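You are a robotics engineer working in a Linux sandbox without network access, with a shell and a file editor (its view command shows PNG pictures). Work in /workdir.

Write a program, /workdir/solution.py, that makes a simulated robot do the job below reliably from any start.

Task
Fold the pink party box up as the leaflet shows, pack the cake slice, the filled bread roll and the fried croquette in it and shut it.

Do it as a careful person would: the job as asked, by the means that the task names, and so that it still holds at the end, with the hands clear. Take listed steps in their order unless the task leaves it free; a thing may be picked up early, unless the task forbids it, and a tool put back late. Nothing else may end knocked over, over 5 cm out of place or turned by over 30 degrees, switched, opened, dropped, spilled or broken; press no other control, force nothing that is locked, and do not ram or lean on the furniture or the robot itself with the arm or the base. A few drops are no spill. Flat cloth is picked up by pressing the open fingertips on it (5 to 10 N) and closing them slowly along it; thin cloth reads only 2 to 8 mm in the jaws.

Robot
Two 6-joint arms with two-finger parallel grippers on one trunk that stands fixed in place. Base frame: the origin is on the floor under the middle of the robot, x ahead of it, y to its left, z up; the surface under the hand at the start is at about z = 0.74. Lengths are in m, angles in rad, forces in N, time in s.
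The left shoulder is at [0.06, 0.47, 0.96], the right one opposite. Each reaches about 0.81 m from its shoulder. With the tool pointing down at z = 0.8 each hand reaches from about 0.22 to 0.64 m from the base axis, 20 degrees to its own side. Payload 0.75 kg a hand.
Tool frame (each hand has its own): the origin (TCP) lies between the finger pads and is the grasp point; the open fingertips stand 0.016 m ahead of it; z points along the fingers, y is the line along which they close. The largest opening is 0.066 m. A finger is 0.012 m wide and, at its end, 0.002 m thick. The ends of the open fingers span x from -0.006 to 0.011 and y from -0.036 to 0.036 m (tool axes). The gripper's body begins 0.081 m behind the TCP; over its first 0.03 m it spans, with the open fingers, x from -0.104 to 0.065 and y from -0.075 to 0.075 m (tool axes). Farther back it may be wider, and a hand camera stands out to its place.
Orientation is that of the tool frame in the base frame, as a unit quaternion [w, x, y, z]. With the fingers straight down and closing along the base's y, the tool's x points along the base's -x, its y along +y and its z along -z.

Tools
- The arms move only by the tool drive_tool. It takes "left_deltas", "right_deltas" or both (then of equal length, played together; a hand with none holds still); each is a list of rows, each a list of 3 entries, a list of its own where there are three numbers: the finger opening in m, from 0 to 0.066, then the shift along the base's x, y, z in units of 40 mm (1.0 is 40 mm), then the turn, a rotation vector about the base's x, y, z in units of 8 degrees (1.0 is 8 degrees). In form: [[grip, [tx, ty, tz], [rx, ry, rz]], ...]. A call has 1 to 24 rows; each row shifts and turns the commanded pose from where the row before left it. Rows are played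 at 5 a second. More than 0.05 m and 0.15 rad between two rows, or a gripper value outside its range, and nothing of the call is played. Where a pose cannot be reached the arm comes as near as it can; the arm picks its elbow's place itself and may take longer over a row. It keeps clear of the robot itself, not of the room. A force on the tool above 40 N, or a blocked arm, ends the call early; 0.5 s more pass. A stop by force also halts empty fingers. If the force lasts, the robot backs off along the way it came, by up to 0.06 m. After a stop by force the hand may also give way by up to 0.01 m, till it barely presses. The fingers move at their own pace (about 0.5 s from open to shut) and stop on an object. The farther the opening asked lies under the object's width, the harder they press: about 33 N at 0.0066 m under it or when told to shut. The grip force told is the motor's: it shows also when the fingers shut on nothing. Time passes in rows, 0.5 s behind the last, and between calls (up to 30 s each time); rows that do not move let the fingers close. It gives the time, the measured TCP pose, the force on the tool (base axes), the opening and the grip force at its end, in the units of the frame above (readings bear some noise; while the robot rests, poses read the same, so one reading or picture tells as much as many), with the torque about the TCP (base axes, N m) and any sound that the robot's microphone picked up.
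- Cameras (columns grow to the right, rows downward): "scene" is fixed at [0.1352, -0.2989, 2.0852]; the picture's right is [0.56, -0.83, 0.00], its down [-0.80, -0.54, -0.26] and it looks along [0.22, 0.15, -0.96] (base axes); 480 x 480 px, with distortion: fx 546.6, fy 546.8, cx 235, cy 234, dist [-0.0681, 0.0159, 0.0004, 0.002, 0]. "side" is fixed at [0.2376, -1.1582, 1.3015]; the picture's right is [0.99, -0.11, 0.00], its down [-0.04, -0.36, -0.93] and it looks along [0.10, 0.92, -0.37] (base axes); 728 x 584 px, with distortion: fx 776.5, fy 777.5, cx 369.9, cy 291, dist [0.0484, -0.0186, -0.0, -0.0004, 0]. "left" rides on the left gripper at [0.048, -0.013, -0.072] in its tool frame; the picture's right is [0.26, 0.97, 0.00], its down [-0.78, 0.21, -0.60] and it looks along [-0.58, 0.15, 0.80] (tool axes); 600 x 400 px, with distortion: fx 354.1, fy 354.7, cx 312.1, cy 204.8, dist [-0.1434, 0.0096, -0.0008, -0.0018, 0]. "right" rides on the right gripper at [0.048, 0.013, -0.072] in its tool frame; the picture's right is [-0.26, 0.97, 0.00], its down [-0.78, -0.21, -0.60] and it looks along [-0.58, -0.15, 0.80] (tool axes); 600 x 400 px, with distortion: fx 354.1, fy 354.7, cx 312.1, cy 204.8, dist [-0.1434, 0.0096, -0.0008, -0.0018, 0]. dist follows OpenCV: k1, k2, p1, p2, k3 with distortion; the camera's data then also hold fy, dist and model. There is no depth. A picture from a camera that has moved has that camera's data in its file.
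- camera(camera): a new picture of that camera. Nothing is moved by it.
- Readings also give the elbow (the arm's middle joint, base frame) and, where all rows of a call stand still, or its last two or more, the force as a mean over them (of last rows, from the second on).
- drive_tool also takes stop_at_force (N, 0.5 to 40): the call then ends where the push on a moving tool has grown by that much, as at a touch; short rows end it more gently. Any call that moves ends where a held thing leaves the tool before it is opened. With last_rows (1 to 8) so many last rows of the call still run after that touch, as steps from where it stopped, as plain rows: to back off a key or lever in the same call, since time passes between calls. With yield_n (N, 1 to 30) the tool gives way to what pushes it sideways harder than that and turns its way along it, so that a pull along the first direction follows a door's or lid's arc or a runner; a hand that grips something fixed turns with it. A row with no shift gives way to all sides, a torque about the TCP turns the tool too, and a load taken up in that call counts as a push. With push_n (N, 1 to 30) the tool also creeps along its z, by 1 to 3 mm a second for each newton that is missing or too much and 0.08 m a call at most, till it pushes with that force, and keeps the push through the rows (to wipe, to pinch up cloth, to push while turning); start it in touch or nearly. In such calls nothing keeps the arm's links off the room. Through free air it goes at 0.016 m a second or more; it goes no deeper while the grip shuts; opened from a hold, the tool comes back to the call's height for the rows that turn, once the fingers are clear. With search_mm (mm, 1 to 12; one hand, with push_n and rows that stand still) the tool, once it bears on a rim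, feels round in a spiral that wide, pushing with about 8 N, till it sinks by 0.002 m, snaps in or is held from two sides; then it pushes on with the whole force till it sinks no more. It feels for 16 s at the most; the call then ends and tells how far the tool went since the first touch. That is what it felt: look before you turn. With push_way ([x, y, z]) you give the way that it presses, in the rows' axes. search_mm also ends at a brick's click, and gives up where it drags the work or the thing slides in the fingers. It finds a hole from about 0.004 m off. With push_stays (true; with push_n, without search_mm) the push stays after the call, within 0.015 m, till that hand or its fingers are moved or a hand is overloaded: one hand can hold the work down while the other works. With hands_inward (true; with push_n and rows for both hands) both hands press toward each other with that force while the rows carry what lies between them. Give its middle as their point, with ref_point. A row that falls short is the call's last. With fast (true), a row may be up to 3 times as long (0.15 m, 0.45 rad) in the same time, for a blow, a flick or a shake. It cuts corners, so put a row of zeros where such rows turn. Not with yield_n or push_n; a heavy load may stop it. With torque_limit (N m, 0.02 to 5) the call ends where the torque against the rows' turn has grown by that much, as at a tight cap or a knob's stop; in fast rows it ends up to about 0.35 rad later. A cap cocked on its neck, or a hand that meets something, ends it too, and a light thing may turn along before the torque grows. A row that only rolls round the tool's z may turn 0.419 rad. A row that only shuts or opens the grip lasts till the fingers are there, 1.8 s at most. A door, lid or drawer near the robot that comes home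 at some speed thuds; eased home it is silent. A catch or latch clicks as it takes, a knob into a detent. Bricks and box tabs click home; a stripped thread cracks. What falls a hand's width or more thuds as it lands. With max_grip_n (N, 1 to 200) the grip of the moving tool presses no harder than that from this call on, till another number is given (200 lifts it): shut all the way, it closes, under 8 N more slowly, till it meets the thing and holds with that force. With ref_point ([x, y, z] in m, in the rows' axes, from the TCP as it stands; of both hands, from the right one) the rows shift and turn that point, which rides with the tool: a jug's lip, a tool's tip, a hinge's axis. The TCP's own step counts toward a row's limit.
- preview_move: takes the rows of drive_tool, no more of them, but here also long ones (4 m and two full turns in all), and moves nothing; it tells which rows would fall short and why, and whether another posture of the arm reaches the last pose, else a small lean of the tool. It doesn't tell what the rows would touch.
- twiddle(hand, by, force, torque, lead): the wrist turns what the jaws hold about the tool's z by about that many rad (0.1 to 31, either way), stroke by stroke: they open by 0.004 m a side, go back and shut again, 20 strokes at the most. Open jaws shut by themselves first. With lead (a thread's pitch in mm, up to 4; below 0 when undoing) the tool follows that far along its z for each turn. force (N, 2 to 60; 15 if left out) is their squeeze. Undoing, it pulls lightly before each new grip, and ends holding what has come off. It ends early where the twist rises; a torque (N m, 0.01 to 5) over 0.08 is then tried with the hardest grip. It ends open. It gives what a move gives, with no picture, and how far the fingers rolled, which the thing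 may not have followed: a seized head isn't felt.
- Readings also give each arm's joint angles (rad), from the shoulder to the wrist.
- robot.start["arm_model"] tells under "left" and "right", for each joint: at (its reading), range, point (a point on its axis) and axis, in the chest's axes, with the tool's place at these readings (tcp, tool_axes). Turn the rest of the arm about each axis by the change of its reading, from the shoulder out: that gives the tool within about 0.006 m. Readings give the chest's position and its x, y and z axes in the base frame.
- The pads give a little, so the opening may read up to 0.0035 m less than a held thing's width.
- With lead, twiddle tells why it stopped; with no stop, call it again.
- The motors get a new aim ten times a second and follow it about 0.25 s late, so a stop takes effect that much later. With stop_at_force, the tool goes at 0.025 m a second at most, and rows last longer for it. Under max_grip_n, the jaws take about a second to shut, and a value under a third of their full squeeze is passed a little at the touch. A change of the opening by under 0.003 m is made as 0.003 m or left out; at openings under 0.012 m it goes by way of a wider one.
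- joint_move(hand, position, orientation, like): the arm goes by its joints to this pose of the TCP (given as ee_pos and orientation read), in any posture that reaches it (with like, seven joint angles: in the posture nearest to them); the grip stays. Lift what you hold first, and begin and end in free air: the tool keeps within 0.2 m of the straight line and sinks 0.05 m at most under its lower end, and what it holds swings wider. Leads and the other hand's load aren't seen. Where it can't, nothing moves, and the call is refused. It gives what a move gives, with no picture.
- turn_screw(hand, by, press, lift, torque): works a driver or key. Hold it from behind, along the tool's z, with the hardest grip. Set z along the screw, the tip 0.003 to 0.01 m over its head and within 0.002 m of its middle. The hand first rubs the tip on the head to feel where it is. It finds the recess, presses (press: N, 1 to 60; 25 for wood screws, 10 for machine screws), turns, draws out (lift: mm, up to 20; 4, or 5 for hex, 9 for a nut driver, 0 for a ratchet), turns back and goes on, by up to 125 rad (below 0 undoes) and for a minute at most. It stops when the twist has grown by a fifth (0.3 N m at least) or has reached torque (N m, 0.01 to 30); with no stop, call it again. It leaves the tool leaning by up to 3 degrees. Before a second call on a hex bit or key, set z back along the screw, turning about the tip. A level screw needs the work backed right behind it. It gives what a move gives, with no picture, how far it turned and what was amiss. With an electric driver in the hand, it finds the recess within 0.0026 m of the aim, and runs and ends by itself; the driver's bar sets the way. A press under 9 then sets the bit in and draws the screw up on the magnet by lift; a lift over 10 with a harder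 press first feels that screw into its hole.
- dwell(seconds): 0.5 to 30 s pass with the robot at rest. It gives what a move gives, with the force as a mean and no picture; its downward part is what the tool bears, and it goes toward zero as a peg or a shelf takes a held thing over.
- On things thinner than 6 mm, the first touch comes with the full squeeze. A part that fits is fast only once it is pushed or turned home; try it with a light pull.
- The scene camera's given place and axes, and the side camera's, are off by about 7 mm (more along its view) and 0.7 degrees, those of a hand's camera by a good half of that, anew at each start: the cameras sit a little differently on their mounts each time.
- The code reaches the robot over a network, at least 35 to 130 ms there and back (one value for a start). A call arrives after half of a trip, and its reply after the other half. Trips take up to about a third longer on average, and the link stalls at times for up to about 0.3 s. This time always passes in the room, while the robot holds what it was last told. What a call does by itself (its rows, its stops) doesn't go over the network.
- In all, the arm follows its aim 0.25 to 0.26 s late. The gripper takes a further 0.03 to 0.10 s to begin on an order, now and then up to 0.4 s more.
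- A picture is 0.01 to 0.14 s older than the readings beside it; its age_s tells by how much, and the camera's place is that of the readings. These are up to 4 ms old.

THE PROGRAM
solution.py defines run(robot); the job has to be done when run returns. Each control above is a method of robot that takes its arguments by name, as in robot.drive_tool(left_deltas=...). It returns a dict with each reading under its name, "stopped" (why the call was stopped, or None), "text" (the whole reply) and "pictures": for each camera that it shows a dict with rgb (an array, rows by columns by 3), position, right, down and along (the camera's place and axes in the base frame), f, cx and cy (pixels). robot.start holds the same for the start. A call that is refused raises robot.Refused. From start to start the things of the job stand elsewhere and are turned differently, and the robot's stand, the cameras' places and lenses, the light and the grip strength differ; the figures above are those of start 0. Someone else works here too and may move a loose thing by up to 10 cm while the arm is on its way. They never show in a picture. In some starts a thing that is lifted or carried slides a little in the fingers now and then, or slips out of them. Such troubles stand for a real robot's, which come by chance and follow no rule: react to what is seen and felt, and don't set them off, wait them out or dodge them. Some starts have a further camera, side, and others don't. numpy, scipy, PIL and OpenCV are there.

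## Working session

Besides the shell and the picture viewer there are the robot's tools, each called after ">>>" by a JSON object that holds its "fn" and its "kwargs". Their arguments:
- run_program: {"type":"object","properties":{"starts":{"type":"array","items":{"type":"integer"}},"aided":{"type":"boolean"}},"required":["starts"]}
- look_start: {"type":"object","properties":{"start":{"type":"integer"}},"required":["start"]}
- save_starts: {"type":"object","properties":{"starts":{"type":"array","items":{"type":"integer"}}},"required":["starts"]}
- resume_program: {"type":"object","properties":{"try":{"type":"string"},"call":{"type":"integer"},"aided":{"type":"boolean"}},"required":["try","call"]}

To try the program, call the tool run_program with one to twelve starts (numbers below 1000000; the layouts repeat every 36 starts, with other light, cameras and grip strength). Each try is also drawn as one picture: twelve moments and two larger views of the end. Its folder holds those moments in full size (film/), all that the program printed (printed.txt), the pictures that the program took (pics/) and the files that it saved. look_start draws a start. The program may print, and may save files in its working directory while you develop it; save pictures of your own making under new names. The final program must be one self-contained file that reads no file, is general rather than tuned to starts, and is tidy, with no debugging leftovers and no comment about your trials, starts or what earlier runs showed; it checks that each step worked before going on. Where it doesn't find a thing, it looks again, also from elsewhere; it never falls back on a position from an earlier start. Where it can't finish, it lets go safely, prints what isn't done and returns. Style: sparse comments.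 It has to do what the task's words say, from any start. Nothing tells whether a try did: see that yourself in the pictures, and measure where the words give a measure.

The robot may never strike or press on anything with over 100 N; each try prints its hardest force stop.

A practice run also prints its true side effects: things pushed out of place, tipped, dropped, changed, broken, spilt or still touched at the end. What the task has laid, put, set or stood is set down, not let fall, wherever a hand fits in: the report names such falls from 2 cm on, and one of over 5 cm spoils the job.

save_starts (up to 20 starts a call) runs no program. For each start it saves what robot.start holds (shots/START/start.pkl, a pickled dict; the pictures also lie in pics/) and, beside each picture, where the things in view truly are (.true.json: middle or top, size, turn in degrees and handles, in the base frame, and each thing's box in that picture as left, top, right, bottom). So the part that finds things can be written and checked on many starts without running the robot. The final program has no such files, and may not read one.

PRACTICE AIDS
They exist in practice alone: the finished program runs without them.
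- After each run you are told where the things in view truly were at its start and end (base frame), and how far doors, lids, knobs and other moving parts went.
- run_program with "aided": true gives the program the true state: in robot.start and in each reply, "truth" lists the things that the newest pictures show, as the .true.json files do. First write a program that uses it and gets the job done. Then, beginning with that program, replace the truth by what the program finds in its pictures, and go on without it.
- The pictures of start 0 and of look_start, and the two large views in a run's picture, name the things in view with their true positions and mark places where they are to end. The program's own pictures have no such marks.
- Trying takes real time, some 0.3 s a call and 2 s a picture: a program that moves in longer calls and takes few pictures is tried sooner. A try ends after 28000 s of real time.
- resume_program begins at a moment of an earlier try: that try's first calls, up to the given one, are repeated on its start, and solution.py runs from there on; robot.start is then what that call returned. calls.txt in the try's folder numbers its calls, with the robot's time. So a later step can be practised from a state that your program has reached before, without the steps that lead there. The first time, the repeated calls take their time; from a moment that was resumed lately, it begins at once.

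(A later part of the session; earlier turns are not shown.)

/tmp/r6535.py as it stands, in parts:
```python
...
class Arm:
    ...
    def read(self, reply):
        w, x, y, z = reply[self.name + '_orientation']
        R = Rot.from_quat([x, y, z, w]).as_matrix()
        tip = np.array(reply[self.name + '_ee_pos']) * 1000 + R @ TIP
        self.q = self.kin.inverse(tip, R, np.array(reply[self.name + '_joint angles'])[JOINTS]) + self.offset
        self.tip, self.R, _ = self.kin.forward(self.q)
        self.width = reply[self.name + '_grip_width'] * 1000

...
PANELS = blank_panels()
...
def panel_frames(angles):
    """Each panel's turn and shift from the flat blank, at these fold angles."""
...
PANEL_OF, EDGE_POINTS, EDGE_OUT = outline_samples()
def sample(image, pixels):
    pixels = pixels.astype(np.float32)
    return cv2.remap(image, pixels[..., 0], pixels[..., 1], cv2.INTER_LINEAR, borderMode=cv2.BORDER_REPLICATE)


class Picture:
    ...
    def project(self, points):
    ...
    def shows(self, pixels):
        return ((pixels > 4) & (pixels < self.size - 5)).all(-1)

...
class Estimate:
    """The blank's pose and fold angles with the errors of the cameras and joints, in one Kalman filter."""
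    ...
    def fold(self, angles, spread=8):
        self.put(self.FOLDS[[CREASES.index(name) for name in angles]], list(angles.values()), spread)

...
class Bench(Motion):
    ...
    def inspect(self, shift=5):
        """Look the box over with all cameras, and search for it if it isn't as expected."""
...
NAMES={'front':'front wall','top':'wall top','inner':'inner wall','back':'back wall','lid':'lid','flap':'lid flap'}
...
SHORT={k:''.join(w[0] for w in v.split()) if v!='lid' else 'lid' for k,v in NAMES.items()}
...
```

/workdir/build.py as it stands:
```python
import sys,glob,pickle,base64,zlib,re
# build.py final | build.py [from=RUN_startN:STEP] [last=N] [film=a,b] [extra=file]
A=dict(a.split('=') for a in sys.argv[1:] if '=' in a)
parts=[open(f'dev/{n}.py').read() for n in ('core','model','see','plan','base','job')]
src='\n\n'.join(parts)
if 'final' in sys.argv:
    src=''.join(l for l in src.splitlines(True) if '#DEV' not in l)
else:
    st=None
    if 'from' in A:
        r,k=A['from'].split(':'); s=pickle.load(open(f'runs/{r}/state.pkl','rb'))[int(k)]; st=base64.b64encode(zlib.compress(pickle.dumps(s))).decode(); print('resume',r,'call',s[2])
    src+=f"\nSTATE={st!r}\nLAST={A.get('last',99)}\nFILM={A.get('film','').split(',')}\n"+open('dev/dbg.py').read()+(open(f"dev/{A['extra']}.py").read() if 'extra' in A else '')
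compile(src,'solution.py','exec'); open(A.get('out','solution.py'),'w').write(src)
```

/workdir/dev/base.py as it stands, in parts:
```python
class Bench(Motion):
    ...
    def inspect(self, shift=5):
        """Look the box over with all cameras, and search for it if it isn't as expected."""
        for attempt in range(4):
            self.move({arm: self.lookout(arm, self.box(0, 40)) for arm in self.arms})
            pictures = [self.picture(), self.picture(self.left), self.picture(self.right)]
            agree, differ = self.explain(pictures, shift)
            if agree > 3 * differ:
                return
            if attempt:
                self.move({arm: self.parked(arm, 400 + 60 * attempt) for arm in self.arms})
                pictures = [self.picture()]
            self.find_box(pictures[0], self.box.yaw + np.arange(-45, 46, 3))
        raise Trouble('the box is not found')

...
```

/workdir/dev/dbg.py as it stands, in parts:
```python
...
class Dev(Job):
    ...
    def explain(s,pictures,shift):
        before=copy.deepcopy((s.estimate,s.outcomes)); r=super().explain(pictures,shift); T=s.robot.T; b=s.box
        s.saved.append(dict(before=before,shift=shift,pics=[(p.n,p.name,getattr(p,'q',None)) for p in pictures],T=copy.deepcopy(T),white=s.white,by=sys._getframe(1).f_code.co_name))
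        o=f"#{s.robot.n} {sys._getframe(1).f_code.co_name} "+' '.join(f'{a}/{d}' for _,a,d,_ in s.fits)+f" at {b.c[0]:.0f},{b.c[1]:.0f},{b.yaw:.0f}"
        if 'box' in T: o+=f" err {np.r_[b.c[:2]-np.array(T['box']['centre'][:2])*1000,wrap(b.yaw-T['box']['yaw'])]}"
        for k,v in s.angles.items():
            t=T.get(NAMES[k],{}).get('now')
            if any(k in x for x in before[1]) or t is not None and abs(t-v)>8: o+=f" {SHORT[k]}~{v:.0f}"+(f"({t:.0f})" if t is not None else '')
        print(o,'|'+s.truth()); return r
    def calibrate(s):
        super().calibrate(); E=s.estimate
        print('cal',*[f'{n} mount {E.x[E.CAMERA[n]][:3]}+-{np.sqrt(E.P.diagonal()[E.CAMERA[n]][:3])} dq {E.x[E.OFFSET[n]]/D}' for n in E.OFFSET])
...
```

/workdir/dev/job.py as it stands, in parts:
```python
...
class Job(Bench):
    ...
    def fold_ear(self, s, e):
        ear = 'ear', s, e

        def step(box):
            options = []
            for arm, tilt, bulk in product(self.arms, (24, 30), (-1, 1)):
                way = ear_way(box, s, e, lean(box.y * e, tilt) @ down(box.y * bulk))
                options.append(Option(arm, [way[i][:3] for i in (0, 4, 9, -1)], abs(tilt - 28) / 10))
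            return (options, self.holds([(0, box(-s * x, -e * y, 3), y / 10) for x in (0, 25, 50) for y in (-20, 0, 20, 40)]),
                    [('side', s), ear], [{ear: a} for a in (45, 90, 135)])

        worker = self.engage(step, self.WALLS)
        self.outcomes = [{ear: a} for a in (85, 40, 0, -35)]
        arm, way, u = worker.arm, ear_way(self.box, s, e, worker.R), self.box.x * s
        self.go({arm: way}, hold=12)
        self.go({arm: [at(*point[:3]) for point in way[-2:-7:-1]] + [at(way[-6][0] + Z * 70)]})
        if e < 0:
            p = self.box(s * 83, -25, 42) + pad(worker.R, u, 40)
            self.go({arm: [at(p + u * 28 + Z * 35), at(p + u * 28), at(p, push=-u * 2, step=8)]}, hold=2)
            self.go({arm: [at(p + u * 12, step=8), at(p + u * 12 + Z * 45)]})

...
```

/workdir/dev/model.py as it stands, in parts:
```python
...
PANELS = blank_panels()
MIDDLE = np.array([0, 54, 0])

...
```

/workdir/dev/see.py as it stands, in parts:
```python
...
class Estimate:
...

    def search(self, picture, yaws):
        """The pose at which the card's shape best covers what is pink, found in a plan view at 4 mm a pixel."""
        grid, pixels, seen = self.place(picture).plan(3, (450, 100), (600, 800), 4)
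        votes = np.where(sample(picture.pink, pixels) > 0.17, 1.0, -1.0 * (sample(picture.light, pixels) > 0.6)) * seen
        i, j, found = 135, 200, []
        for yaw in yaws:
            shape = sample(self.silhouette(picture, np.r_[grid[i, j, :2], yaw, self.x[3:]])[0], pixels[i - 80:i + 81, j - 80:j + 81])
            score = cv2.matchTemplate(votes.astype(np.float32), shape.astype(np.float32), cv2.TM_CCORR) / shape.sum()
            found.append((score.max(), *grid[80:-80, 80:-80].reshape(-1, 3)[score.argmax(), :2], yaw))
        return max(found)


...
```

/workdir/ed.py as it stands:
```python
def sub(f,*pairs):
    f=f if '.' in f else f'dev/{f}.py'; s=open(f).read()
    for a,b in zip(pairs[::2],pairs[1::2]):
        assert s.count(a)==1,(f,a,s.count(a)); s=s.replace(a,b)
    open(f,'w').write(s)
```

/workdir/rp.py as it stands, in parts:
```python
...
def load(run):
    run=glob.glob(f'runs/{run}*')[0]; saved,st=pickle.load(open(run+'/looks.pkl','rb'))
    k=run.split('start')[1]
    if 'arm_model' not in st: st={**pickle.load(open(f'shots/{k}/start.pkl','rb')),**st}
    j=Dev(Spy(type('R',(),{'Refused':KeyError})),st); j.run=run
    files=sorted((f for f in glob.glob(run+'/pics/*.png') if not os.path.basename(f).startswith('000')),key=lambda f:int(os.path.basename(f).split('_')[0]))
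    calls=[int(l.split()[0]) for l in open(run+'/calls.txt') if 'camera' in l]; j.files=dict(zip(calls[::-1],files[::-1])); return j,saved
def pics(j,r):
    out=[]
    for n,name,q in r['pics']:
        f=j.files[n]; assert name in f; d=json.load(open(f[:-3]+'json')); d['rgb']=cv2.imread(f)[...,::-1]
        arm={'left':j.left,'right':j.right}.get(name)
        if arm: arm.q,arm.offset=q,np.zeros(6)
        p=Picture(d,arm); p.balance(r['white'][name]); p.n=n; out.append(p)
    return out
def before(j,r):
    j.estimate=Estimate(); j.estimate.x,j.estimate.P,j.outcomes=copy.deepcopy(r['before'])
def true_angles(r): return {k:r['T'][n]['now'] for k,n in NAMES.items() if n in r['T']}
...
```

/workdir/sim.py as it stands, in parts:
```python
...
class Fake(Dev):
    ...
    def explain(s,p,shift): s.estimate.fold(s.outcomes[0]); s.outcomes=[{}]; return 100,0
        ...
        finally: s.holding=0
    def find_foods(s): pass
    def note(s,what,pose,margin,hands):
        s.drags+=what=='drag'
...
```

```bash
cd /workdir && python3 - <<'EOF'
from ed import sub
sub('see',"""    def search(self, picture, yaws):""",'''    def measure(self, pictures, name):
        """Swing an ear, a wing or the flap to where its free edges lie on edges in the pictures, also against other card."""
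        (_, point, out, _), number = PANELS[name], list(PANELS).index(name)
        free = (PANEL_OF == number) & ((EDGE_POINTS[:, :2] - point) @ out > 12) & ((np.abs(EDGE_POINTS[:, 0]) > 90) | (name == 'flap'))
        angles, box = np.arange(-60, 131, 3), self.box
        frames = [panel_frames({**self.angles, name: a})[name] for a in angles]
        points, ahead = (np.array([(EDGE_POINTS[free] + Z * 1.5 + way) @ R.T + t for R, t in frames]) @ box.R.T + box.c
                         for way in (0, np.cross(Z, EDGE_OUT[free])))
        score = 0.05 * (np.abs(angles - self.angles[name]) < 20)
        for picture in map(self.place, pictures):
            pixels = picture.project(points)
            along = picture.project(ahead) - pixels
            reach = 1 + 2 * picture.K[0, 0] / np.linalg.norm(points - picture.p, axis=2, keepdims=True)
            across = along[..., ::-1] * [1, -1] / (np.linalg.norm(along, axis=2, keepdims=True) + 1e-9) * reach
            light = np.array([sample(picture.light, pixels + across * k) for k in np.linspace(-1, 1, 7)])
            contrast = np.minimum(np.ptp(np.log(light), axis=0) / 0.18, 1) * (light.min(0) > 0.3) * picture.shows(pixels)
            score += contrast.mean(1) / len(pictures)
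        best = angles[score > score.max() - 0.03].mean()
        self.scores[name] = round(best), round(score.max(), 2), round(score[np.abs(angles - best) > 20].max(), 2)  #DEV
        if score.max() > max(0.55, 0.12 + score[np.abs(angles - best) > 20].max()):
            self.fold({name: best}, 3)

    scores = {}  #DEV

    def search(self, picture, yaws):''')
sub('base',"""            agree, differ = self.explain(pictures, shift)
            if agree > 3 * differ:
                return
""","""            worked, (agree, differ) = self.outcomes[0], self.explain(pictures, shift)
            if agree > 3 * differ:
                for name in LEAVES:
                    if name in worked or abs(self.angles[name]) > 5:
                        self.estimate.measure(pictures, name)
                return
""")
sub('model',"MIDDLE = ","LEAVES = [name for name in PANELS if name == 'flap' or name[0] in ('ear', 'wing')]\nMIDDLE = ")
sub('job',"self.outcomes = [{ear: a} for a in (85, 40, 0, -35)]","self.outcomes = [{ear: a} for a in (85, -35)]",
"abs(tilt - 28) / 10))","abs(tilt - 28) / 10, reach=580))")
sub('dbg',"    def calibrate(s):","""    def inspect(s,*a):
        Estimate.scores.clear(); super().inspect(*a); T=s.robot.T
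        if Estimate.scores: print('  leaves',*[f"{SHORT[k]}={v[0]}({T.get(NAMES[k],{}).get('now',999):.0f})"+(f'?{v[1]}/{v[2]}' if v[1]<0.7 or v[1]-v[2]<0.2 else '') for k,v in Estimate.scores.items()])
    def calibrate(s):""",
"if any(k in x for x in before[1]) or t is not None and abs(t-v)>8:","if k not in LEAVES and (any(k in x for x in before[1]) or t is not None and abs(t-v)>8):")
sub('sim.py',"    def find_foods(s): pass","    def find_foods(s): pass\n    Estimate.measure=lambda *a:None")
EOF
cat > r2.py <<'EOF'
exec(open('rp.py').read())
j,saved=load(sys.argv[1])
for r in saved:
    if r['by']!='inspect': continue
    P=pics(j,r); before(j,r); T=true_angles(r); j.robot.T=r['T']; it=iter(P); j.picture=lambda *a:next(it); j.move=j.lookout=lambda *a:None
    if len(j.outcomes)==4 and list(j.outcomes[0])[0][0]=='ear': j.outcomes=j.outcomes[::3]
    j.robot.n=P[-1].n; j.inspect(r['shift'])
EOF
python3 r2.py 062 | cut -c1-200 | head -32; python3 build.py from=062_start0:5
```

```text
#89 inspect 448/9 at 371,129,11 err [-1.1  1.  -0.3] |
#109 inspect 445/12 352/62 241/118 218/144 324/120 at 371,123,11 err [0.4 1.3 0.1] rs~94(93) |
  leaves rfe=-40(-42) rbe=-40(-42)
#120 inspect 534/3 at 431,65,7 err [1.3 1.1 0.7] |
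  leaves rfe=-40(-42) rbe=-44(-42)
#140 inspect 640/0 585/53 567/59 449/90 450/93 at 433,68,8 err [ 0.3  0.4 -0. ] ls~91(94) |
  leaves lfe=-42(-43) lbe=-42(-43) rfe=-42(-42) rbe=-42(-42)
#156 inspect 630/2 596/50 at 430,65,8 err [0.5 0.7 0.8] |
  leaves lfe=-42(-43) lbe=-44(-43) rfe=-40(-42) rbe=87(86)
#173 inspect 611/10 557/51 at 428,60,8 err [ 0.4  0.8 -0. ] ls~91(83) |
  leaves lfe=-48(-43) lbe=84(85) rfe=-40(-42) rbe=87(86)
#188 inspect 647/3 588/38 at 426,57,8 err [1.  1.2 0.6] |
  leaves lfe=-44(-43) lbe=94(93) rfe=-40(-42) rbe=88(86)
#203 inspect 652/3 590/39 at 424,55,7 err [1.8 0.7 0.4] |
  leaves lfe=-42(-43) lbe=98(96) rfe=-40(-42) rbe=86(86)
#218 inspect 649/3 594/39 at 421,53,7 err [1.4 0.7 0.2] |
  leaves lfe=-42(-43) lbe=98(97) rfe=-40(-42) rbe=86(86)
#233 inspect 635/4 579/39 at 418,49,7 err [1.5 1.3 0.9] |
  leaves lfe=-44(-43) lbe=98(97) rfe=-40(-42) rbe=86(86)
#248 inspect 628/8 576/38 at 414,47,7 err [1.  0.7 0.6] |
  leaves lfe=-44(-43) lbe=98(98) rfe=-40(-42) rbe=86(86)
#263 inspect 641/9 576/41 at 410,43,6 err [1.8 0.9 0.2] |
  leaves lfe=-44(-43) lbe=98(98) rfe=-40(-42) rbe=86(86)
#282 inspect 600/2 556/63 at 407,45,6 err [0.5 0.9 0.8] |
  leaves lfe=-42(-43) lbe=98(98) rfe=78(76) rbe=86(86)
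#301 inspect 672/2 624/40 at 404,47,6 err [-0.5  0.9  0.5] ls~82(92) |
  leaves lfe=78(86) lbe=104(95)?0.68/0.51 rfe=72(72) rbe=88(86)
#321 inspect 670/2 622/42 at 401,49,5 err [-1.   0.6  0.4] ls~81(92) |
  leaves lfe=82(91) lbe=104(95)?0.73/0.54 rfe=68(68) rbe=88(86)
#341 inspect 675/4 627/39 at 399,52,5 err [-0.9  0.9  0.5] ls~81(92) |
  leaves lfe=86(92) lbe=105(95)?0.71/0.57 rfe=66(65) rbe=88(86)
#361 inspect 669/3 624/38 at 397,54,5 err [-0.7  1.1  0.4] ls~81(92) |
resume 062_start0 call 156
```

```bash
cd /workdir && python3 - <<'EOF'
from ed import sub
sub('model',"name[0] in ('ear', 'wing')]","name[0] in ('side', 'ear', 'wing')]")
sub('see',"Swing an ear, a wing or the flap to where","Swing a panel to where")
EOF
python3 r2.py 062 | cut -c1-200 | grep leaves | head -16; python3 build.py from=062_start0:5
```

```text
  leaves rs=93(93)?0.77/0.6 rfe=-40(-42) rbe=-40(-42)
  leaves rs=93(92)?0.78/0.65 rfe=-40(-42) rbe=-44(-42)
  leaves ls=92(94) lfe=-42(-43) lbe=-42(-43) rs=93(92)?0.81/0.66 rfe=-42(-42) rbe=-44(-42)
  leaves ls=92(94) lfe=-44(-43) lbe=-44(-43) rs=84(83) rfe=-40(-42) rbe=87(86)
  leaves ls=82(83) lfe=-44(-43) lbe=86(85) rs=84(83) rfe=-40(-42) rbe=87(86)
  leaves ls=82(83) lfe=-44(-43) lbe=94(93) rs=84(83) rfe=-40(-42) rbe=88(86)
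  leaves ls=80(83) lfe=-40(-43) lbe=98(96) rs=84(83) rfe=-40(-42) rbe=86(86)
  leaves ls=81(83) lfe=-42(-43) lbe=98(97) rs=84(83) rfe=-40(-42) rbe=86(86)
  leaves ls=81(83) lfe=-44(-43) lbe=98(97) rs=84(83) rfe=-40(-42) rbe=86(86)
  leaves ls=81(83) lfe=-42(-43) lbe=100(98) rs=84(83) rfe=-40(-42) rbe=86(86)
  leaves ls=80(83) lfe=-44(-43) lbe=99(98) rs=86(83) rfe=-40(-42) rbe=87(86)
  leaves ls=82(83) lfe=-42(-43) lbe=98(98) rs=93(92) rfe=76(76) rbe=86(86)
  leaves ls=92(92) lfe=82(86) lbe=98(95) rs=92(92) rfe=74(72) rbe=87(86)
  leaves ls=92(92) lfe=88(91) lbe=98(95) rs=92(92) rfe=68(68) rbe=87(86)
  leaves ls=92(92) lfe=92(92) lbe=98(95) rs=92(91) rfe=66(65) rbe=88(86)
  leaves ls=93(92) lfe=90(92) lbe=98(95) rs=92(91) rfe=64(65) rbe=86(86)
resume 062_start0 call 156
```

```bash
cd /workdir && python3 build.py
```

```text
(no output)
```

>>> {"fn": "run_program", "kwargs": {"starts": [0,2,4], "aided": true}}

```text
start 0: the program ran to its end; ended at 964 s after 520 calls; force stops 1, the hardest at 40 N; side effects: none; picture: runs/063_start0/film.png
truly, at the start (base frame, m): pink party box middle [0.442, 0.023, 0.741], turned 6.0 degrees; cake slice middle [0.299, -0.232, 0.754], turned -64.0 degrees; pink party box inside top [0.442, 0.025, 0.743], turned 6.0 degrees; filled bread roll middle [0.508, -0.228, 0.754], turned -114.0 degrees; fried croquette middle [0.609, -0.286, 0.75], turned 136.0 degrees; pink party box left side middle [0.332, 0.012, 0.741], turned to -0.0 degrees (shut 90.0, open 0.0); pink party box inner wall middle [0.459, -0.136, 0.741], turned to -0.0 degrees (shut 90.0, open 0.0); pink party box left front ear middle [0.342, -0.08, 0.741], turned to -0.0 degrees (shut 90.0, open 0.0); pink party box left back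 ear middle [0.322, 0.104, 0.741], turned to 0.0 degrees (shut 90.0, open 0.0); pink party box wall top middle [0.455, -0.104, 0.741], turned to -0.0 degrees (shut 90.0, open 0.0); pink party box front wall middle [0.452, -0.072, 0.741], turned to -0.0 degrees (shut 90.0, open 0.0); pink party box back wall middle [0.432, 0.119, 0.741], turned to -0.0 degrees (shut 90.0, open 0.0); pink party box left lid wing middle [0.324, 0.201, 0.741], turned to 0.0 degrees (shut 90.0, open 0.0); pink party box lid middle [0.422, 0.209, 0.741], turned to -0.0 degrees (shut 90.0, open 0.0); pink party box right side middle [0.552, 0.035, 0.741], turned to -0.0 degrees (shut 90.0, open 0.0); pink party box right front ear middle [0.562, -0.057, 0.741], turned to -0.0 degrees (shut 90.0, open 0.0)
truly, at the end (base frame, m): pink party box middle [0.394, 0.062, 0.742], turned 8.0 degrees; cake slice middle [0.304, -0.28, 0.754], turned 179.0 degrees; pink party box inside top [0.394, 0.064, 0.743], turned 8.0 degrees; filled bread roll middle [0.497, -0.282, 0.754], turned -15.0 degrees; fried croquette middle [0.609, -0.286, 0.75], turned 136.0 degrees; pink party box lid flap middle [0.359, 0.332, 0.742], turned to 0.5 degrees (shut 90.0, open 0.0); pink party box lid middle [0.37, 0.247, 0.742], turned to 0.0 degrees (shut 90.0, open 0.0); pink party box left lid wing middle [0.272, 0.237, 0.742], turned to 0.2 degrees (shut 90.0, open 0.0); pink party box right lid wing middle [0.467, 0.263, 0.742], turned to 1.2 degrees (shut 90.0, open 0.0); pink party box inner wall middle [0.415, -0.097, 0.742], turned to 0.0 degrees (shut 90.0, open 0.0); pink party box left front ear middle [0.302, -0.036, 0.768], turned to -40.8 degrees (shut 90.0, open 0.0)
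truly, parts that move: pink party box left side turns from 90 (shut) to 0 (open) degrees: -0 at the start, -0 to 160.8 on the way, 82.9 at the end; pink party box inner wall turns from 90 (shut) to 0 (open) degrees: -0 at the start, -0 to 0.2 on the way, 0 at the end; pink party box left front ear turns from 90 (shut) to 0 (open) degrees: -0 at the start, -77.4 to -0 on the way, -40.8 at the end; pink party box left back ear turns from 90 (shut) to 0 (open) degrees: 0 at the start, -77.4 to 0 on the way, -40.8 at the end; pink party box wall top turns from 90 (shut) to 0 (open) degrees: -0 at the start, -0.1 to 0.1 on the way, -0.1 at the end; pink party box front wall turns from 90 (shut) to 0 (open) degrees: -0 at the start, -0.6 to 1.4 on the way, 0.2 at the end; pink party box back wall turns from 90 (shut) to 0 (open) degrees: -0 at the start, -4.7 to 0.3 on the way, -0 at the end; pink party box left lid wing turns from 90 (shut) to 0 (open) degrees: 0 at the start, 0 to 0.2 on the way, 0.2 at the end
 0.2] [  0 -30   3] r:16(j7) c=6 z=[0.2 0.3] b=[1.  0.1] [   0 -165    3]
#488 !! stops so far: 3, the hardest at 40 N
#490 confirm 49/1 at 402,54,23 err [-0.8  0.7  0.7] |
#491 !! stops so far: 3, the hardest at 40 N
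  #491 approach l:e=[-1  1  1] F=[ 0 -1  2] g=0 r:e=[-21 -14   1] F=[-7 -5  2] g=0 |
#492 !! stops so far: 3, the hardest at 40 N
  #492 press l:e=[ 1 -3  2] F=[-2  0  9] g=0 r:e=[-4  8  3] F=[ 1  1 11] g=0 |
#493 !! stops so far: 3, the hardest at 40 N
  #493 press l:e=[0 0 0] F=[-7 10 13] g=0 r:e=[0 0 0] F=[ -5 -10  13] g=0 |
#494 !! stops so far: 3, the hardest at 40 N
  #494 drag l:e=[ 0 -4  1] F=[ 4 -4 -3] g=0 r:e=[-35 -21   9] F=[-1  1 -4] g=0 | box=411,56,19
#495 !! stops so far: 3, the hardest at 40 N
#498 inspect 105/267 at 418,60,2 err [  7.   4. -17.] |
#499 !! stops so far: 3, the hardest at 40 N
#502 inspect 526/2 at 411,57,19 err [-0.   0.8 -0.3] |
  leaves ls=82(84) lfe=-40(-42) lbe=-39(-40)?0.54/0.33 rs=42(87)?0.64/0.64 rfe=-18(-19)
plan [411.  57.  19.] m=14 l:14(j7) c=0 z=[ 0.1 -0.4] b=[ 0.3 -0.9] 0 r:19(things) c=3 z=[-0.3  0.5] b=[ 0.2 -0.8] 0
#503 !! stops so far: 3, the hardest at 40 N
#504 !! stops so far: 3, the hardest at 40 N
#506 confirm 53/38 at 411,57,19 err [-0.   0.8 -0.3] |
#507 confirm 205/1 at 411,57,19 err [-0.2  0.6 -0.4] |
#508 !! stops so far: 3, the hardest at 40 N
  #508 approach l:e=[-2 -2  0] F=[-1  0  2] g=40 r:e=[  1 -52   3] F=[1 2 3] g=0 | ls=82 lbe=-38 lfe=-36 box=403,49,17
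#509 !! stops so far: 3, the hardest at 40 N
  #509 press r:e=[  0 -15   8] F=[ -5 -13  25] g=0 | lbe=-46 lfe=-34 rs=96 rbe=16 box=406,74,11
#510 !! stops so far: 3, the hardest at 40 N
  #510 press r:e=[-15 -19  -3] F=[ 6 10 15] g=0 | lbe=-43 lfe=-44 rbe=12 box=404,72,10
#511 confirm 0/28 at 411,57,19 err [  6.8 -15.4   8.6] |
#512 confirm 0/120 at 411,57,19 err [  6.8 -15.4   8.6] |
trying again: the box has moved
#513 !! stops so far: 3, the hardest at 40 N
  #513 let_go l:e=[ 0  1 -1] F=[0 1 1] g=40 r:e=[ -4 -12   4] F=[ 5  6 -4] g=29 | lfe=-41 rs=93 rbe=6 box=395,62,7
#514 !! stops so far: 3, the hardest at 40 N
#515 !! stops so far: 3, the hardest at 40 N
#518 inspect 343/101 at 400,62,9 err [5.7 0.2 1.5] | lbe=-41 box=394,62,8
  leaves ls=78(83) lfe=-46(-41) lbe=-36(-41) rs=92(88)?0.58/0.48 rfe=-12(-19)?0.69/0.21
#519 !! stops so far: 3, the hardest at 40 N
table 238.0 -552.0 foods cake [ 305. -279.] err [0.5 0.8] 1 t0 brea [ 499. -281.] err [2.1 0.6] 15 t0 croq [ 610. -285.] err [1.  0.9] -0 t0
NOT DONE fold in an ear

start 2: the program ran to its end; ended at 274 s after 118 calls; force stops 0; side effects: none; picture: runs/063_start2/film.png
truly, at the start (base frame, m): pink party box middle [0.382, 0.255, 0.741], turned 25.0 degrees; cake slice middle [0.501, -0.018, 0.754], turned -83.0 degrees; pink party box inside top [0.381, 0.257, 0.743], turned 25.0 degrees; filled bread roll middle [0.51, -0.121, 0.754], turned 73.0 degrees; fried croquette middle [0.299, 0.043, 0.75], turned 148.0 degrees; pink party box back wall middle [0.342, 0.342, 0.741], turned to -0.0 degrees (shut 90.0, open 0.0); pink party box right side middle [0.482, 0.302, 0.741], turned to -0.0 degrees (shut 90.0, open 0.0); pink party box front wall middle [0.422, 0.168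, 0.741], turned to -0.0 degrees (shut 90.0, open 0.0); pink party box left side middle [0.282, 0.209, 0.741], turned to -0.0 degrees (shut 90.0, open 0.0); pink party box right back ear middle [0.443, 0.386, 0.741], turned to 0.0 degrees (shut 90.0, open 0.0); pink party box left back ear middle [0.243, 0.293, 0.741], turned to 0.0 degrees (shut 90.0, open 0.0); pink party box wall top middle [0.436, 0.139, 0.741], turned to -0.0 degrees (shut 90.0, open 0.0); pink party box right front ear middle [0.521, 0.218, 0.741], turned to -0.0 degrees (shut 90.0, open 0.0); pink party box left front ear middle [0.321, 0.125, 0.741], turned to -0.0 degrees (shut 90.0, open 0.0); pink party box lid middle [0.304, 0.424, 0.741], turned to -0.0 degrees (shut 90.0, open 0.0); pink party box inner wall middle [0.449, 0.11, 0.741], turned to -0.0 degrees (shut 90.0, open 0.0)
truly, at the end (base frame, m): pink party box middle [0.382, 0.255, 0.741], turned 25.0 degrees; cake slice middle [0.501, -0.018, 0.754], turned -83.0 degrees; pink party box inside top [0.381, 0.257, 0.743], turned 25.0 degrees; filled bread roll middle [0.513, -0.118, 0.754], turned 73.0 degrees; fried croquette middle [0.299, 0.043, 0.75], turned 148.0 degrees; pink party box lid flap middle [0.267, 0.502, 0.741], turned to -0.0 degrees (shut 90.0, open 0.0); pink party box right lid wing middle [0.391, 0.468, 0.741], turned to 0.0 degrees (shut 90.0, open 0.0); pink party box lid middle [0.304, 0.424, 0.741], turned to -0.0 degrees (shut 90.0, open 0.0); pink party box left lid wing middle [0.213, 0.386, 0.741], turned to 0.0 degrees (shut 90.0, open 0.0); pink party box back wall middle [0.342, 0.342, 0.741], turned to -0.0 degrees (shut 90.0, open 0.0); pink party box right back ear middle [0.443, 0.386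, 0.741], turned to 0.0 degrees (shut 90.0, open 0.0); pink party box left back ear middle [0.243, 0.293, 0.741], turned to 0.0 degrees (shut 90.0, open 0.0); pink party box right side middle [0.482, 0.302, 0.741], turned to -0.0 degrees (shut 90.0, open 0.0); pink party box left side middle [0.282, 0.209, 0.741], turned to -0.0 degrees (shut 90.0, open 0.0)
truly, parts that move: pink party box back wall turns from 90 (shut) to 0 (open) degrees: -0 at the start, -0 to -0 on the way, -0 at the end; pink party box right side turns from 90 (shut) to 0 (open) degrees: -0 at the start, -0 to -0 on the way, -0 at the end; pink party box front wall turns from 90 (shut) to 0 (open) degrees: -0 at the start, -0 to -0 on the way, -0 at the end; pink party box left side turns from 90 (shut) to 0 (open) degrees: -0 at the start, -0 to -0 on the way, -0 at the end; pink party box right back ear turns from 90 (shut) to 0 (open) degrees: 0 at the start, 0 to 0 on the way, 0 at the end; pink party box left back ear turns from 90 (shut) to 0 (open) degrees: 0 at the start, 0 to 0 on the way, 0 at the end; pink party box wall top turns from 90 (shut) to 0 (open) degrees: -0 at the start, -0 to -0 on the way, -0 at the end; pink party box right front ear turns from 90 (shut) to 0 (open) degrees: -0 at the start, -0 to -0 on the way, -0 at the end
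1.] 0
  #54 carry r:e=[2 5 3] F=[2 1 2] g=66 |
  #55 carry r:e=[ 0 -1 -1] F=[-1 -3  2] g=66 |
  #56 carry r:e=[ 0  0 -1] F=[-1 -1  3] g=44 |
  #57 carry r:e=[0 1 0] F=[-8 -6  2] g=44 |
  #58 carry r:e=[0 1 0] F=[2 2 0] g=66 |
trying again: the bread roll is not held well
  #59 let_go l:e=[0 0 2] F=[ 1 -1 -1] g=66 r:e=[2 2 1] F=[-8 -5  1] g=66 |
#64 inspect 459/1 at 386,259,25 err [4.  3.6 0.2] |
table 194.0 -364.0 foods cake [506. -14.] err [4.5 3.6] 0 t0 croq [303.  46.] err [4.3 2.7] -1 t0 brea [ 517. -117.] err [5.9 3.3] -73 t0
grasp brea [ 515. -119.] err [3.8 1.1] -73 t0
carry [ 500. -280.] m=24 r:24(j7) c=2 z=[0.  0.2] b=[-0. -1.] 0
  #71 carry r:e=[3 4 4] F=[1 1 2] g=66 |
  #72 carry r:e=[1 1 1] F=[1 1 2] g=66 |
  #73 carry r:e=[-1  0 -2] F=[-4 -2  3] g=44 |
  #74 carry r:e=[1 2 0] F=[-9 -6  2] g=44 |
  #75 carry r:e=[0 1 0] F=[-3 -2  1] g=66 |
trying again: the bread roll is not held well
  #76 let_go l:e=[1 0 1] F=[ 2  0 -2] g=66 r:e=[1 1 0] F=[-7 -5  2] g=66 |
#81 inspect 453/2 at 386,258,25 err [4.  3.5 0.2] |
table 194.0 -364.0 foods cake [506. -14.] err [4.6 4.2] 0 t0 croq [303.  46.] err [4.2 2.7] -1 t0 brea [ 518. -115.] err [5.9 3.1] -73 t0
grasp brea [ 516. -117.] err [3.9 1. ] -73 t0
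carry [ 500. -280.] m=24 r:24(j7) c=2 z=[0.  0.2] b=[-0. -1.] 0
  #88 carry r:e=[2 5 3] F=[1 1 2] g=66 |
  #89 carry r:e=[ 0  0 -1] F=[-1 -1  2] g=66 |
  #90 carry r:e=[-1  0 -2] F=[ 0 -1  3] g=42 |
  #91 carry r:e=[ 0  0 -1] F=[-8 -6  2] g=42 |
  #92 carry r:e=[ 0  0 -1] F=[3 2 0] g=66 |
trying again: the bread roll is not held well
  #93 let_go l:e=[0 0 1] F=[ 1  0 -2] g=66 r:e=[2 1 1] F=[-8 -6  1] g=66 |
#98 inspect 454/1 at 386,258,25 err [3.8 3.4 0.2] |
table 194.0 -364.0 foods cake [506. -14.] err [4.5 4.1] -0 t0 croq [303.  46.] err [4.2 2.6] -1 t0 brea [ 518. -113.] err [5.5 3.5] -73 t0
grasp brea [ 517. -116.] err [3.6 1.4] -73 t0
carry [ 500. -280.] m=23 r:23(j7) c=2 z=[0.  0.2] b=[-0. -1.] 0
  #105 carry r:e=[2 4 4] F=[1 1 2] g=66 |
  #106 carry r:e=[ 0  1 -1] F=[0 0 2] g=66 |
  #107 carry r:e=[-1  1 -1] F=[ 0 -2  4] g=42 |
  #108 carry r:e=[-1  1 -1] F=[-8 -6  2] g=42 |
  #109 carry r:e=[-1  1 -1] F=[0 0 0] g=66 |
trying again: the bread roll is not held well
  #110 let_go l:e=[1 1 0] F=[ 1  0 -2] g=66 r:e=[1 3 1] F=[-8 -6  1] g=66 |
#115 inspect 460/1 at 386,258,25 err [3.8 3.4 0.2] |
table 194.0 -364.0 foods cake [505. -14.] err [4.4 3.8] -0 t0 croq [303.  46.] err [4.2 2.6] -1 t0 brea [ 518. -115.] err [5.4 3.2] -73 t0
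NOT DONE clear the table

start 4: the program ran to its end; ended at 1148 s after 505 calls; force stops 0; side effects: none; picture: runs/063_start4/film.png
truly, at the start (base frame, m): pink party box middle [0.396, 0.163, 0.741], turned -23.0 degrees; cake slice middle [0.328, -0.167, 0.754], turned 88.0 degrees; pink party box inside top [0.397, 0.165, 0.743], turned -23.0 degrees; filled bread roll middle [0.528, -0.035, 0.754], turned 142.0 degrees; fried croquette middle [0.497, -0.146, 0.75], turned -138.0 degrees; pink party box inner wall middle [0.333, 0.016, 0.741], turned to -0.0 degrees (shut 90.0, open 0.0); pink party box wall top middle [0.346, 0.046, 0.741], turned to -0.0 degrees (shut 90.0, open 0.0); pink party box front wall middle [0.358, 0.075, 0.741], turned to -0.0 degrees (shut 90.0, open 0.0); pink party box right front ear middle [0.461, 0.034, 0.741], turned to -0.0 degrees (shut 90.0, open 0.0); pink party box left side middle [0.295, 0.207, 0.741], turned to -0.0 degrees (shut 90.0, open 0.0); pink party box left front ear middle [0.258, 0.122, 0.741], turned to -0.0 degrees (shut 90.0, open 0.0); pink party box left back ear middle [0.332, 0.292, 0.741], turned to 0.0 degrees (shut 90.0, open 0.0); pink party box back wall middle [0.434, 0.251, 0.741], turned to -0.0 degrees (shut 90.0, open 0.0); pink party box right side middle [0.498, 0.119, 0.741], turned to -0.0 degrees (shut 90.0, open 0.0); pink party box left lid wing middle [0.381, 0.376, 0.741], turned to 0.0 degrees (shut 90.0, open 0.0); pink party box right back ear middle [0.535, 0.205, 0.741], turned to 0.0 degrees (shut 90.0, open 0.0)
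truly, at the end (base frame, m): pink party box middle [0.399, 0.004, 0.742], turned 3.0 degrees; cake slice middle [0.435, -0.006, 0.757], turned 5.0 degrees; pink party box inside top [0.399, 0.005, 0.743], turned 3.0 degrees; filled bread roll middle [0.404, -0.338, 0.754], turned 135.0 degrees; fried croquette middle [0.497, -0.276, 0.75], turned 5.0 degrees; pink party box lid flap middle [0.384, 0.259, 0.764], turned to 69.9 degrees (shut 90.0, open 0.0); pink party box left lid wing middle [0.315, 0.188, 0.762], turned to 101.1 degrees (shut 90.0, open 0.0); pink party box lid middle [0.388, 0.19, 0.741], turned to 0.0 degrees (shut 90.0, open 0.0); pink party box right lid wing middle [0.461, 0.197, 0.762], turned to 101.3 degrees (shut 90.0, open 0.0)
truly, parts that move: pink party box inner wall turns from 90 (shut) to 0 (open) degrees: -0 at the start, -0.3 to 109.5 on the way, 94.3 at the end; pink party box wall top turns from 90 (shut) to 0 (open) degrees: -0 at the start, -0.5 to 96.5 on the way, 84.9 at the end; pink party box front wall turns from 90 (shut) to 0 (open) degrees: -0 at the start, -0 to 90.5 on the way, 89.5 at the end; pink party box right front ear turns from 90 (shut) to 0 (open) degrees: -0 at the start, -76.1 to 141.3 on the way, 89.6 at the end; pink party box left side turns from 90 (shut) to 0 (open) degrees: -0 at the start, -0 to 161.2 on the way, 90 at the end; pink party box left front ear turns from 90 (shut) to 0 (open) degrees: -0 at the start, -78.6 to 154.4 on the way, 89.6 at the end; pink party box left back ear turns from 90 (shut) to 0 (open) degrees: 0 at the start, -78.5 to 163.8 on the way, 90.6 at the end; pink party box back wall turns from 90 (shut) to 0 (open) degrees: -0 at the start, -0 to 0.8 on the way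, -0 at the end
 carry r:e=[ 0 -1  0] F=[0 0 1] g=40 |
  #464 carry r:e=[1 3 1] F=[1 0 3] g=41 |
  #465 carry r:e=[1 3 1] F=[1 1 2] g=66 |
trying again: the bread roll is not held well
  #466 let_go l:e=[0 0 0] F=[ 5 -1  1] g=66 r:e=[1 2 1] F=[-4 -3  1] g=66 |
#471 inspect 810/2 at 396,3,3 err [-2.7 -0.5  0.2] wt~53(85) iw~52(94) |
  leaves lf=74(70)?0.51/0.41 ls=92(90) llw=75(101)?0.74/0.7 lfe=89(90)?0.69/0.5 lbe=92(91) rs=90(90) rlw=104(101)?0.88/0.82 rfe=99(90)?0.78/0.72 rbe=86(84)
table 182.0 -456.0 foods cake [432.  -8.] err [-3.4 -2.1] -1 t0 brea [ 396. -342.] err [-3.2  0.2] 46 t0 croq [ 493. -275.] err [-4.3  1.5] -1 t0
plan [396.   3.   3.] m=20 l:20(j7) c=0 z=[0. 0.] b=[-0.1  1. ] 0 r:28(j7) c=0 z=[-0.   0.6] b=[1.  0.1] 0
grasp brea [ 398. -342.] err [-0.6  0.5] 46 t0
carry [354.  -9.] m=4 r:4(things) c=2 z=[0. 0.] b=[-0. -1.] 0
  #477 carry r:e=[1 2 1] F=[1 0 2] g=66 |
  #478 carry r:e=[2 0 0] F=[2 1 2] g=66 |
  #479 carry r:e=[ 1  0 -1] F=[ 1 -1  3] g=42 |
  #480 carry r:e=[1 3 1] F=[ 2 -1  2] g=42 |
  #481 carry r:e=[0 3 0] F=[1 1 2] g=66 |
trying again: the bread roll is not held well
  #482 let_go l:e=[-1  0  1] F=[ 4 -2  1] g=66 r:e=[1 4 1] F=[-5 -2  3] g=66 |
#487 inspect 811/2 at 396,3,3 err [-2.8 -0.8  0.2] wt~52(85) iw~51(94) |
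  leaves lf=74(70)?0.49/0.35 ls=92(90) llw=88(101) lfe=86(90) lbe=90(91) rs=90(90) rlw=109(101)?0.84/0.71 rfe=102(90)?0.78/0.76 rbe=86(84)
table 182.0 -456.0 foods cake [432.  -8.] err [-3.1 -2.1] -1 t0 brea [ 398. -338.] err [-3.3  0.8] 44 t0 croq [ 493. -274.] err [-4.1  1.8] 0 t0
plan [396.   3.   3.] m=20 l:20(j7) c=0 z=[0. 0.] b=[-0.1  1. ] 0 r:28(j7) c=0 z=[-0.   0.6] b=[1.  0.1] 0
grasp brea [ 401. -338.] err [-0.2  1.4] 44 t0
carry [354.  -9.] m=4 r:4(things) c=2 z=[0. 0.] b=[-0. -1.] 0
  #493 carry r:e=[2 1 2] F=[1 1 1] g=66 |
  #494 carry r:e=[2 0 0] F=[0 1 2] g=66 |
  #495 carry r:e=[ 1 -1 -2] F=[0 0 3] g=43 |
  #496 carry r:e=[0 1 0] F=[1 0 2] g=43 |
  #497 carry r:e=[ 0  1 -1] F=[1 0 2] g=66 |
trying again: the bread roll is not held well
  #498 let_go l:e=[ 0 -1  0] F=[ 4 -1  0] g=66 r:e=[-1  0 -2] F=[ 0 -1  2] g=66 |
#503 inspect 808/2 at 396,4,3 err [-2.9 -0.   0.1] wt~51(85) iw~50(94) |
  leaves lf=74(70)?0.5/0.43 ls=92(90) llw=75(101)?0.8/0.72 lfe=84(90)?0.69/0.56 lbe=92(91) rs=90(90) rlw=116(101)?0.88/0.71 rfe=98(90)?0.78/0.69 rbe=86(84)
table 182.0 -456.0 foods cake [432.  -8.] err [-2.9 -2.2] -1 t0 brea [ 401. -338.] err [-3.5  0.5] 45 t0 croq [ 493. -274.] err [-4.1  2. ] 1 t0
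NOT DONE pack the bread roll
```

```bash
cd /workdir; grep -v "stops so far" runs/063_start0/printed.txt | cut -c1-200 | sed -n '/=== step 2/,$p' | head -90
```

```text
=== step 2 fold up a side from call 92 cpu 12
goal [360. 135.  12.] m=19
drag [360. 135.  12.] m=10 l:10(j7) c=6 z=[ 0.3 -0.2] b=[0.6 0.8] [105   0   3] r:21(j7) c=5 z=[0.2 0.3] b=[ 1.  -0.1] [   0 -100    3]
#96 confirm 49/0 at 443,25,7 err [0.8 1.6 0.7] |
  #97 approach l:e=[ 1 -2  2] F=[ 1 -1  2] g=0 r:e=[ 1 -6 -2] F=[-5 -5  2] g=0 |
  #98 press l:e=[0 1 2] F=[-7  7  8] g=0 r:e=[-1  3  3] F=[-2 -4  8] g=0 | box=442,24,6
  #99 press l:e=[0 0 0] F=[-1 -1 11] g=0 r:e=[0 0 0] F=[-8 -8 10] g=0 |
  #100 drag l:e=[1 1 2] F=[ 5 -3 -4] g=0 r:e=[7 0 4] F=[ 2  1 -4] g=0 | box=370,129,9
#105 inspect 452/11 at 369,129,10 err [-0.9 -0.1  0.6] |
plan [369. 129.  10.] m=18 l:30(j7) c=3 z=[-0.1 -0.6] b=[ 0.3 -0.8] 0 r:18(platform) c=3 z=[0.5 0.3] b=[0.8 0.3] 0
#108 confirm 137/0 at 369,128,10 err [-0.9 -0.9  0.7] |
  #109 approach l:e=[-2  0  2] F=[ 1 -1  2] g=66 r:e=[ 7 -4  3] F=[0 1 2] g=0 |
  #110 press r:e=[-4  6  4] F=[-2 -3 11] g=0 | box=370,132,9
  #111 press r:e=[1 0 0] F=[ -4 -13  26] g=0 |
#112 confirm 56/0 at 370,130,9 err [ 0.4 -1.6  0.4] |
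  #113 lift_edge l:e=[6 2 1] F=[10  3  9] g=66 |
  #114 lift_edge l:e=[-7 -5 -2] F=[ 6  0 -3] g=66 | rs=13
  #115 lift_edge l:e=[ 2  1 -1] F=[-6  2  2] g=66 |
  #118 fold_over l:e=[ 3 -1  8] F=[-2  6 25] g=19 | rs=150 rbe=-40 rfe=-40 box=370,133,9
  #119 fold_over l:e=[ 2  1 -3] F=[ 0  0 -3] g=66 | rs=87 rbe=-19 rfe=-19
#124 inspect 427/23 428/22 418/18 131/148 317/123 at 367,129,9 err [-0.8  0.7  0.5] | box=368,128,9
  leaves rs=86(87)?0.68/0.61 rfe=-20(-19) rbe=-18(-19)
=== step 3 fold up a side from call 124 cpu 15
goal [438.  60.   2.] m=15
drag [438.  60.   2.] m=11 l:11(j7) c=3 z=[ 0.2 -0.2] b=[1.  0.1] [  0 -30   3] r:17(j7) c=6 z=[0.2 0.3] b=[1. 0.] [   0 -165    3]
#127 confirm 73/0 at 368,129,9 err [-0.4  0.9  0. ] |
  #128 approach l:e=[2 1 1] F=[ 1 -1  2] g=0 r:e=[ 1 -4  2] F=[0 0 2] g=0 |
  #129 press l:e=[0 0 2] F=[-4  6 11] g=0 r:e=[0 0 3] F=[-4 -8 13] g=0 | box=368,129,9
  #130 press l:e=[0 0 0] F=[-2  5 12] g=0 r:e=[0 0 0] F=[-1 -1 13] g=0 |
  #131 drag l:e=[3 1 1] F=[ 0  1 -3] g=0 r:e=[ 0  1 -3] F=[ 1  1 -4] g=0 | box=429,68,6
#135 inspect 495/0 at 431,68,6 err [1.5 0.1 0.2] |
  leaves rs=-51(87)?0.74/0.7 rfe=-16(-19) rbe=-18(-19)
plan [431.  68.   6.] m=14 r:16(j7) c=2 z=[0.2 0.4] b=[ 0.3 -0.9] 0 l:14(things) c=7 z=[ 0.2 -0.5] b=[0.1 0.8] 0
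#139 confirm 58/0 at 431,68,6 err [ 1.8 -0.   0.3] |
  #140 approach r:e=[ 6 -4  0] F=[1 2 2] g=66 l:e=[-4 -1  0] F=[-5  4  3] g=0 |
  #141 press l:e=[6 1 4] F=[-8  5  8] g=0 | box=430,67,6
  #142 press l:e=[ 1 -1  0] F=[-13   8  26] g=0 | box=431,67,6
#143 confirm 19/0 at 432,68,6 err [0.7 1.1 0.2] |
#144 confirm 151/0 at 431,67,6 err [ 0.4 -0.   0.1] |
  #145 lift_edge r:e=[ 5 -2  1] F=[-10  -4  -3] g=66 | box=436,66,7
  #146 lift_edge r:e=[ 40 -18   5] F=[ 1 -1 -4] g=66 | ls=9 box=438,66,8
  #147 lift_edge r:e=[-3  2 -1] F=[2 1 3] g=66 |
  #150 fold_over r:e=[6 2 4] F=[-5 -5 16] g=16 | ls=161 lbe=-77 lfe=-77 box=440,68,7
  #151 fold_over r:e=[-2  5  3] F=[ 4  5 -3] g=66 | ls=94 lbe=-43 lfe=-43
#156 inspect 596/2 540/53 517/51 406/98 410/97 at 435,71,7 err [0.4 0.3 0.1] | box=435,71,7
  leaves ls=92(94) lfe=-42(-43) lbe=-42(-43) rs=41(87)?0.7/0.7 rfe=-18(-19) rbe=-16(-19)
=== step 4 fold in an ear from call 156 cpu 27
plan [435.  71.   7.] m=21 l:23(j7) c=0 z=[ 0.1 -0.5] b=[ 0.1 -0.9] 0 r:21(j7) c=3 z=[0.  0.6] b=[-1.  -0.1] 0
#160 confirm 87/5 at 435,69,7 err [-0.1 -1.5  0. ] |
  #161 approach l:e=[ 1 -3  4] F=[2 1 2] g=40 r:e=[ 9 -6  2] F=[-7 -7  3] g=0 | rs=90 rbe=-5 box=432,70,7
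  #162 press r:e=[-5  3  2] F=[-5 -9 11] g=0 | box=431,69,7
  #163 press r:e=[0 0 0] F=[-1 -6 28] g=0 |
#164 confirm 29/6 at 430,68,7 err [-0.8 -1.  -0. ] |
#165 confirm 198/0 at 431,70,7 err [-0.3  0.5  0.4] |
trying again: stopped in row 12 (left hand): the arm was blocked (hand on something outside); the commanded pose is now the measured one
  #167 let_go l:e=[ 0  4 -1] F=[ 1 -1  1] g=40 r:e=[11 31 54] F=[ 1  2 -4] g=30 | rs=102 rbe=5 box=413,78,19
#172 inspect 0/424 0/456 at 431,70,7 err [ 19.7  -7.5 -11.6] | rbe=-0 box=411,77,19
#176 inspect 527/54 527/75 at 411,77,20 err [0.3 0.3 0.7] |
  leaves ls=93(94) lfe=-44(-43) lbe=-44(-43)?0.62/0.41 rs=87(88)?0.67/0.58 rfe=-18(-18) rbe=2(-0)
table 238.0 -552.0 foods cake [ 303. -280.] err [-0.5 -0.3] -1 t0 brea [ 499. -282.] err [ 2. -0.] 15 t0 croq [ 610. -285.] err [1.2 0.5] -0 t0
goal [418.  60.   2.] m=20
drag [418.  60.   2.] m=15 l:15(j7) c=5 z=[ 0.3 -0.2] b=[ 0.6 -0.7] [ 0 15  3] r:16(j7) c=6 z=[0.2 0.3] b=[1.  0.1] [   0 -165    3]
#181 confirm 78/4 at 411,78,20 err [-0.   0.7  0.9] | rs=88
  #182 approach l:e=[2 3 0] F=[ 2 -2  2] g=0 r:e=[  5 -19   2] F=[-7 -6  2] g=0 |
  #183 press l:e=[ 0 -1  3] F=[-4  6 12] g=0 r:e=[ 2 -5  3] F=[-2 -2  8] g=0 |
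  #184 press l:e=[0 0 0] F=[-2  5 11] g=0 r:e=[-1 -1  0] F=[6 9 5] g=0 |
  #185 drag l:e=[2 0 0] F=[ 2  0 -4] g=0 r:e=[ -5 -17   9] F=[-2  0 -4] g=0 | box=419,61,14
#189 inspect 490/1 at 420,61,14 err [ 0.7  0.1 -0.4] |
  leaves ls=92(94)?0.65/0.36 lfe=-44(-43)?0.69/0.5 lbe=-42(-43)?0.48/0.43 rs=87(87)?0.69/0.64 rfe=-16(-18)
plan [420.  61.  14.] m=18 l:18(j7) c=0 z=[ 0.1 -0.4] b=[ 0.2 -0.9] 0 r:19(things) c=4 z=[0.  0.4] b=[ 0.3 -0.9] 0
#193 confirm 55/2 at 420,60,14 err [ 0.8 -0.5 -0.4] |
  #194 approach l:e=[1 1 3] F=[2 0 2] g=40 r:e=[  5 -17   3] F=[0 0 2] g=0 |
  #195 press r:e=[-2  0  4] F=[-6 -9 10] g=0 | box=420,61,14
  #196 press r:e=[-1 -2  0] F=[ 9 12 18] g=0 | box=419,60,14
#197 confirm 35/0 at 419,59,14 err [-0.2 -1.  -0.4] |
trying again: stopped in row 13 (left hand): the arm was blocked (hand on something outside); the commanded pose is now the measured one
  #199 let_go l:e=[0 1 0] F=[ 0 -1  4] g=40 r:e=[15 10 37] F=[-1  0 -5] g=30 | bw=-3 lid=2 rs=116 rbe=9 box=407,55,17 t1
#204 inspect 0/449 0/453 at 419,59,14 err [ 36.8 -28.  -18.4] | bw=-0 lid=0 lfe=-40 rbe=-2 box=382,87,32
#208 inspect 461/57 459/73 at 382,88,33 err [-0.2  0.8  0.5] |
  leaves ls=94(93) lfe=-40(-40)?0.49/0.37 lbe=-46(-43) rs=15(88)?0.72/0.72 rfe=-15(-18) rbe=0(-2)
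table 238.0 -552.0 foods cake [ 303. -280.] err [-0.6 -0. ] -0 t0 brea [ 499. -282.] err [1.9 0.1] 15 t0 croq [ 610. -285.] err [0.5 0.6] -1 t0
goal [418.  60.   2.] m=20
drag [418.  60.   2.] m=16 l:19(j7) c=5 z=[ 0.3 -0.2] b=[ 0.7 -0.7] [  0 -30   3] r:16(j7) c=8 z=[0.2 0.3] b=[ 0.7 -0.7] [   0 -165    3]
#214 confirm 58/5 at 381,88,33 err [-0.6  1.3  0.9] | rs=88
  #215 approach l:e=[0 3 0] F=[-3  2  2] g=0 r:e=[ 15 -28  16] F=[-1 -2  2] g=0 |
  #216 press l:e=[-1 -5  3] F=[-2  3 11] g=0 r:e=[  1 -13   3] F=[1 0 6] g=0 | box=383,86,32
  #217 press l:e=[ 0 -1  0] F=[-3  7 11] g=0 r:e=[ -4 -14   0] F=[ 4  6 -1] g=0 | box=384,84,32
  #218 drag l:e=[ 2 -2  4] F=[ 2 -3 -4] g=0 r:e=[-21   9  10] F=[ 0  0 -5] g=0 | box=402,67,26
#223 inspect 0/353 at 418,60,2 err [ 16.  -7. -24.] |
#227 inspect 526/4 at 402,67,26 err [-0.1  0.4  0.5] |
```

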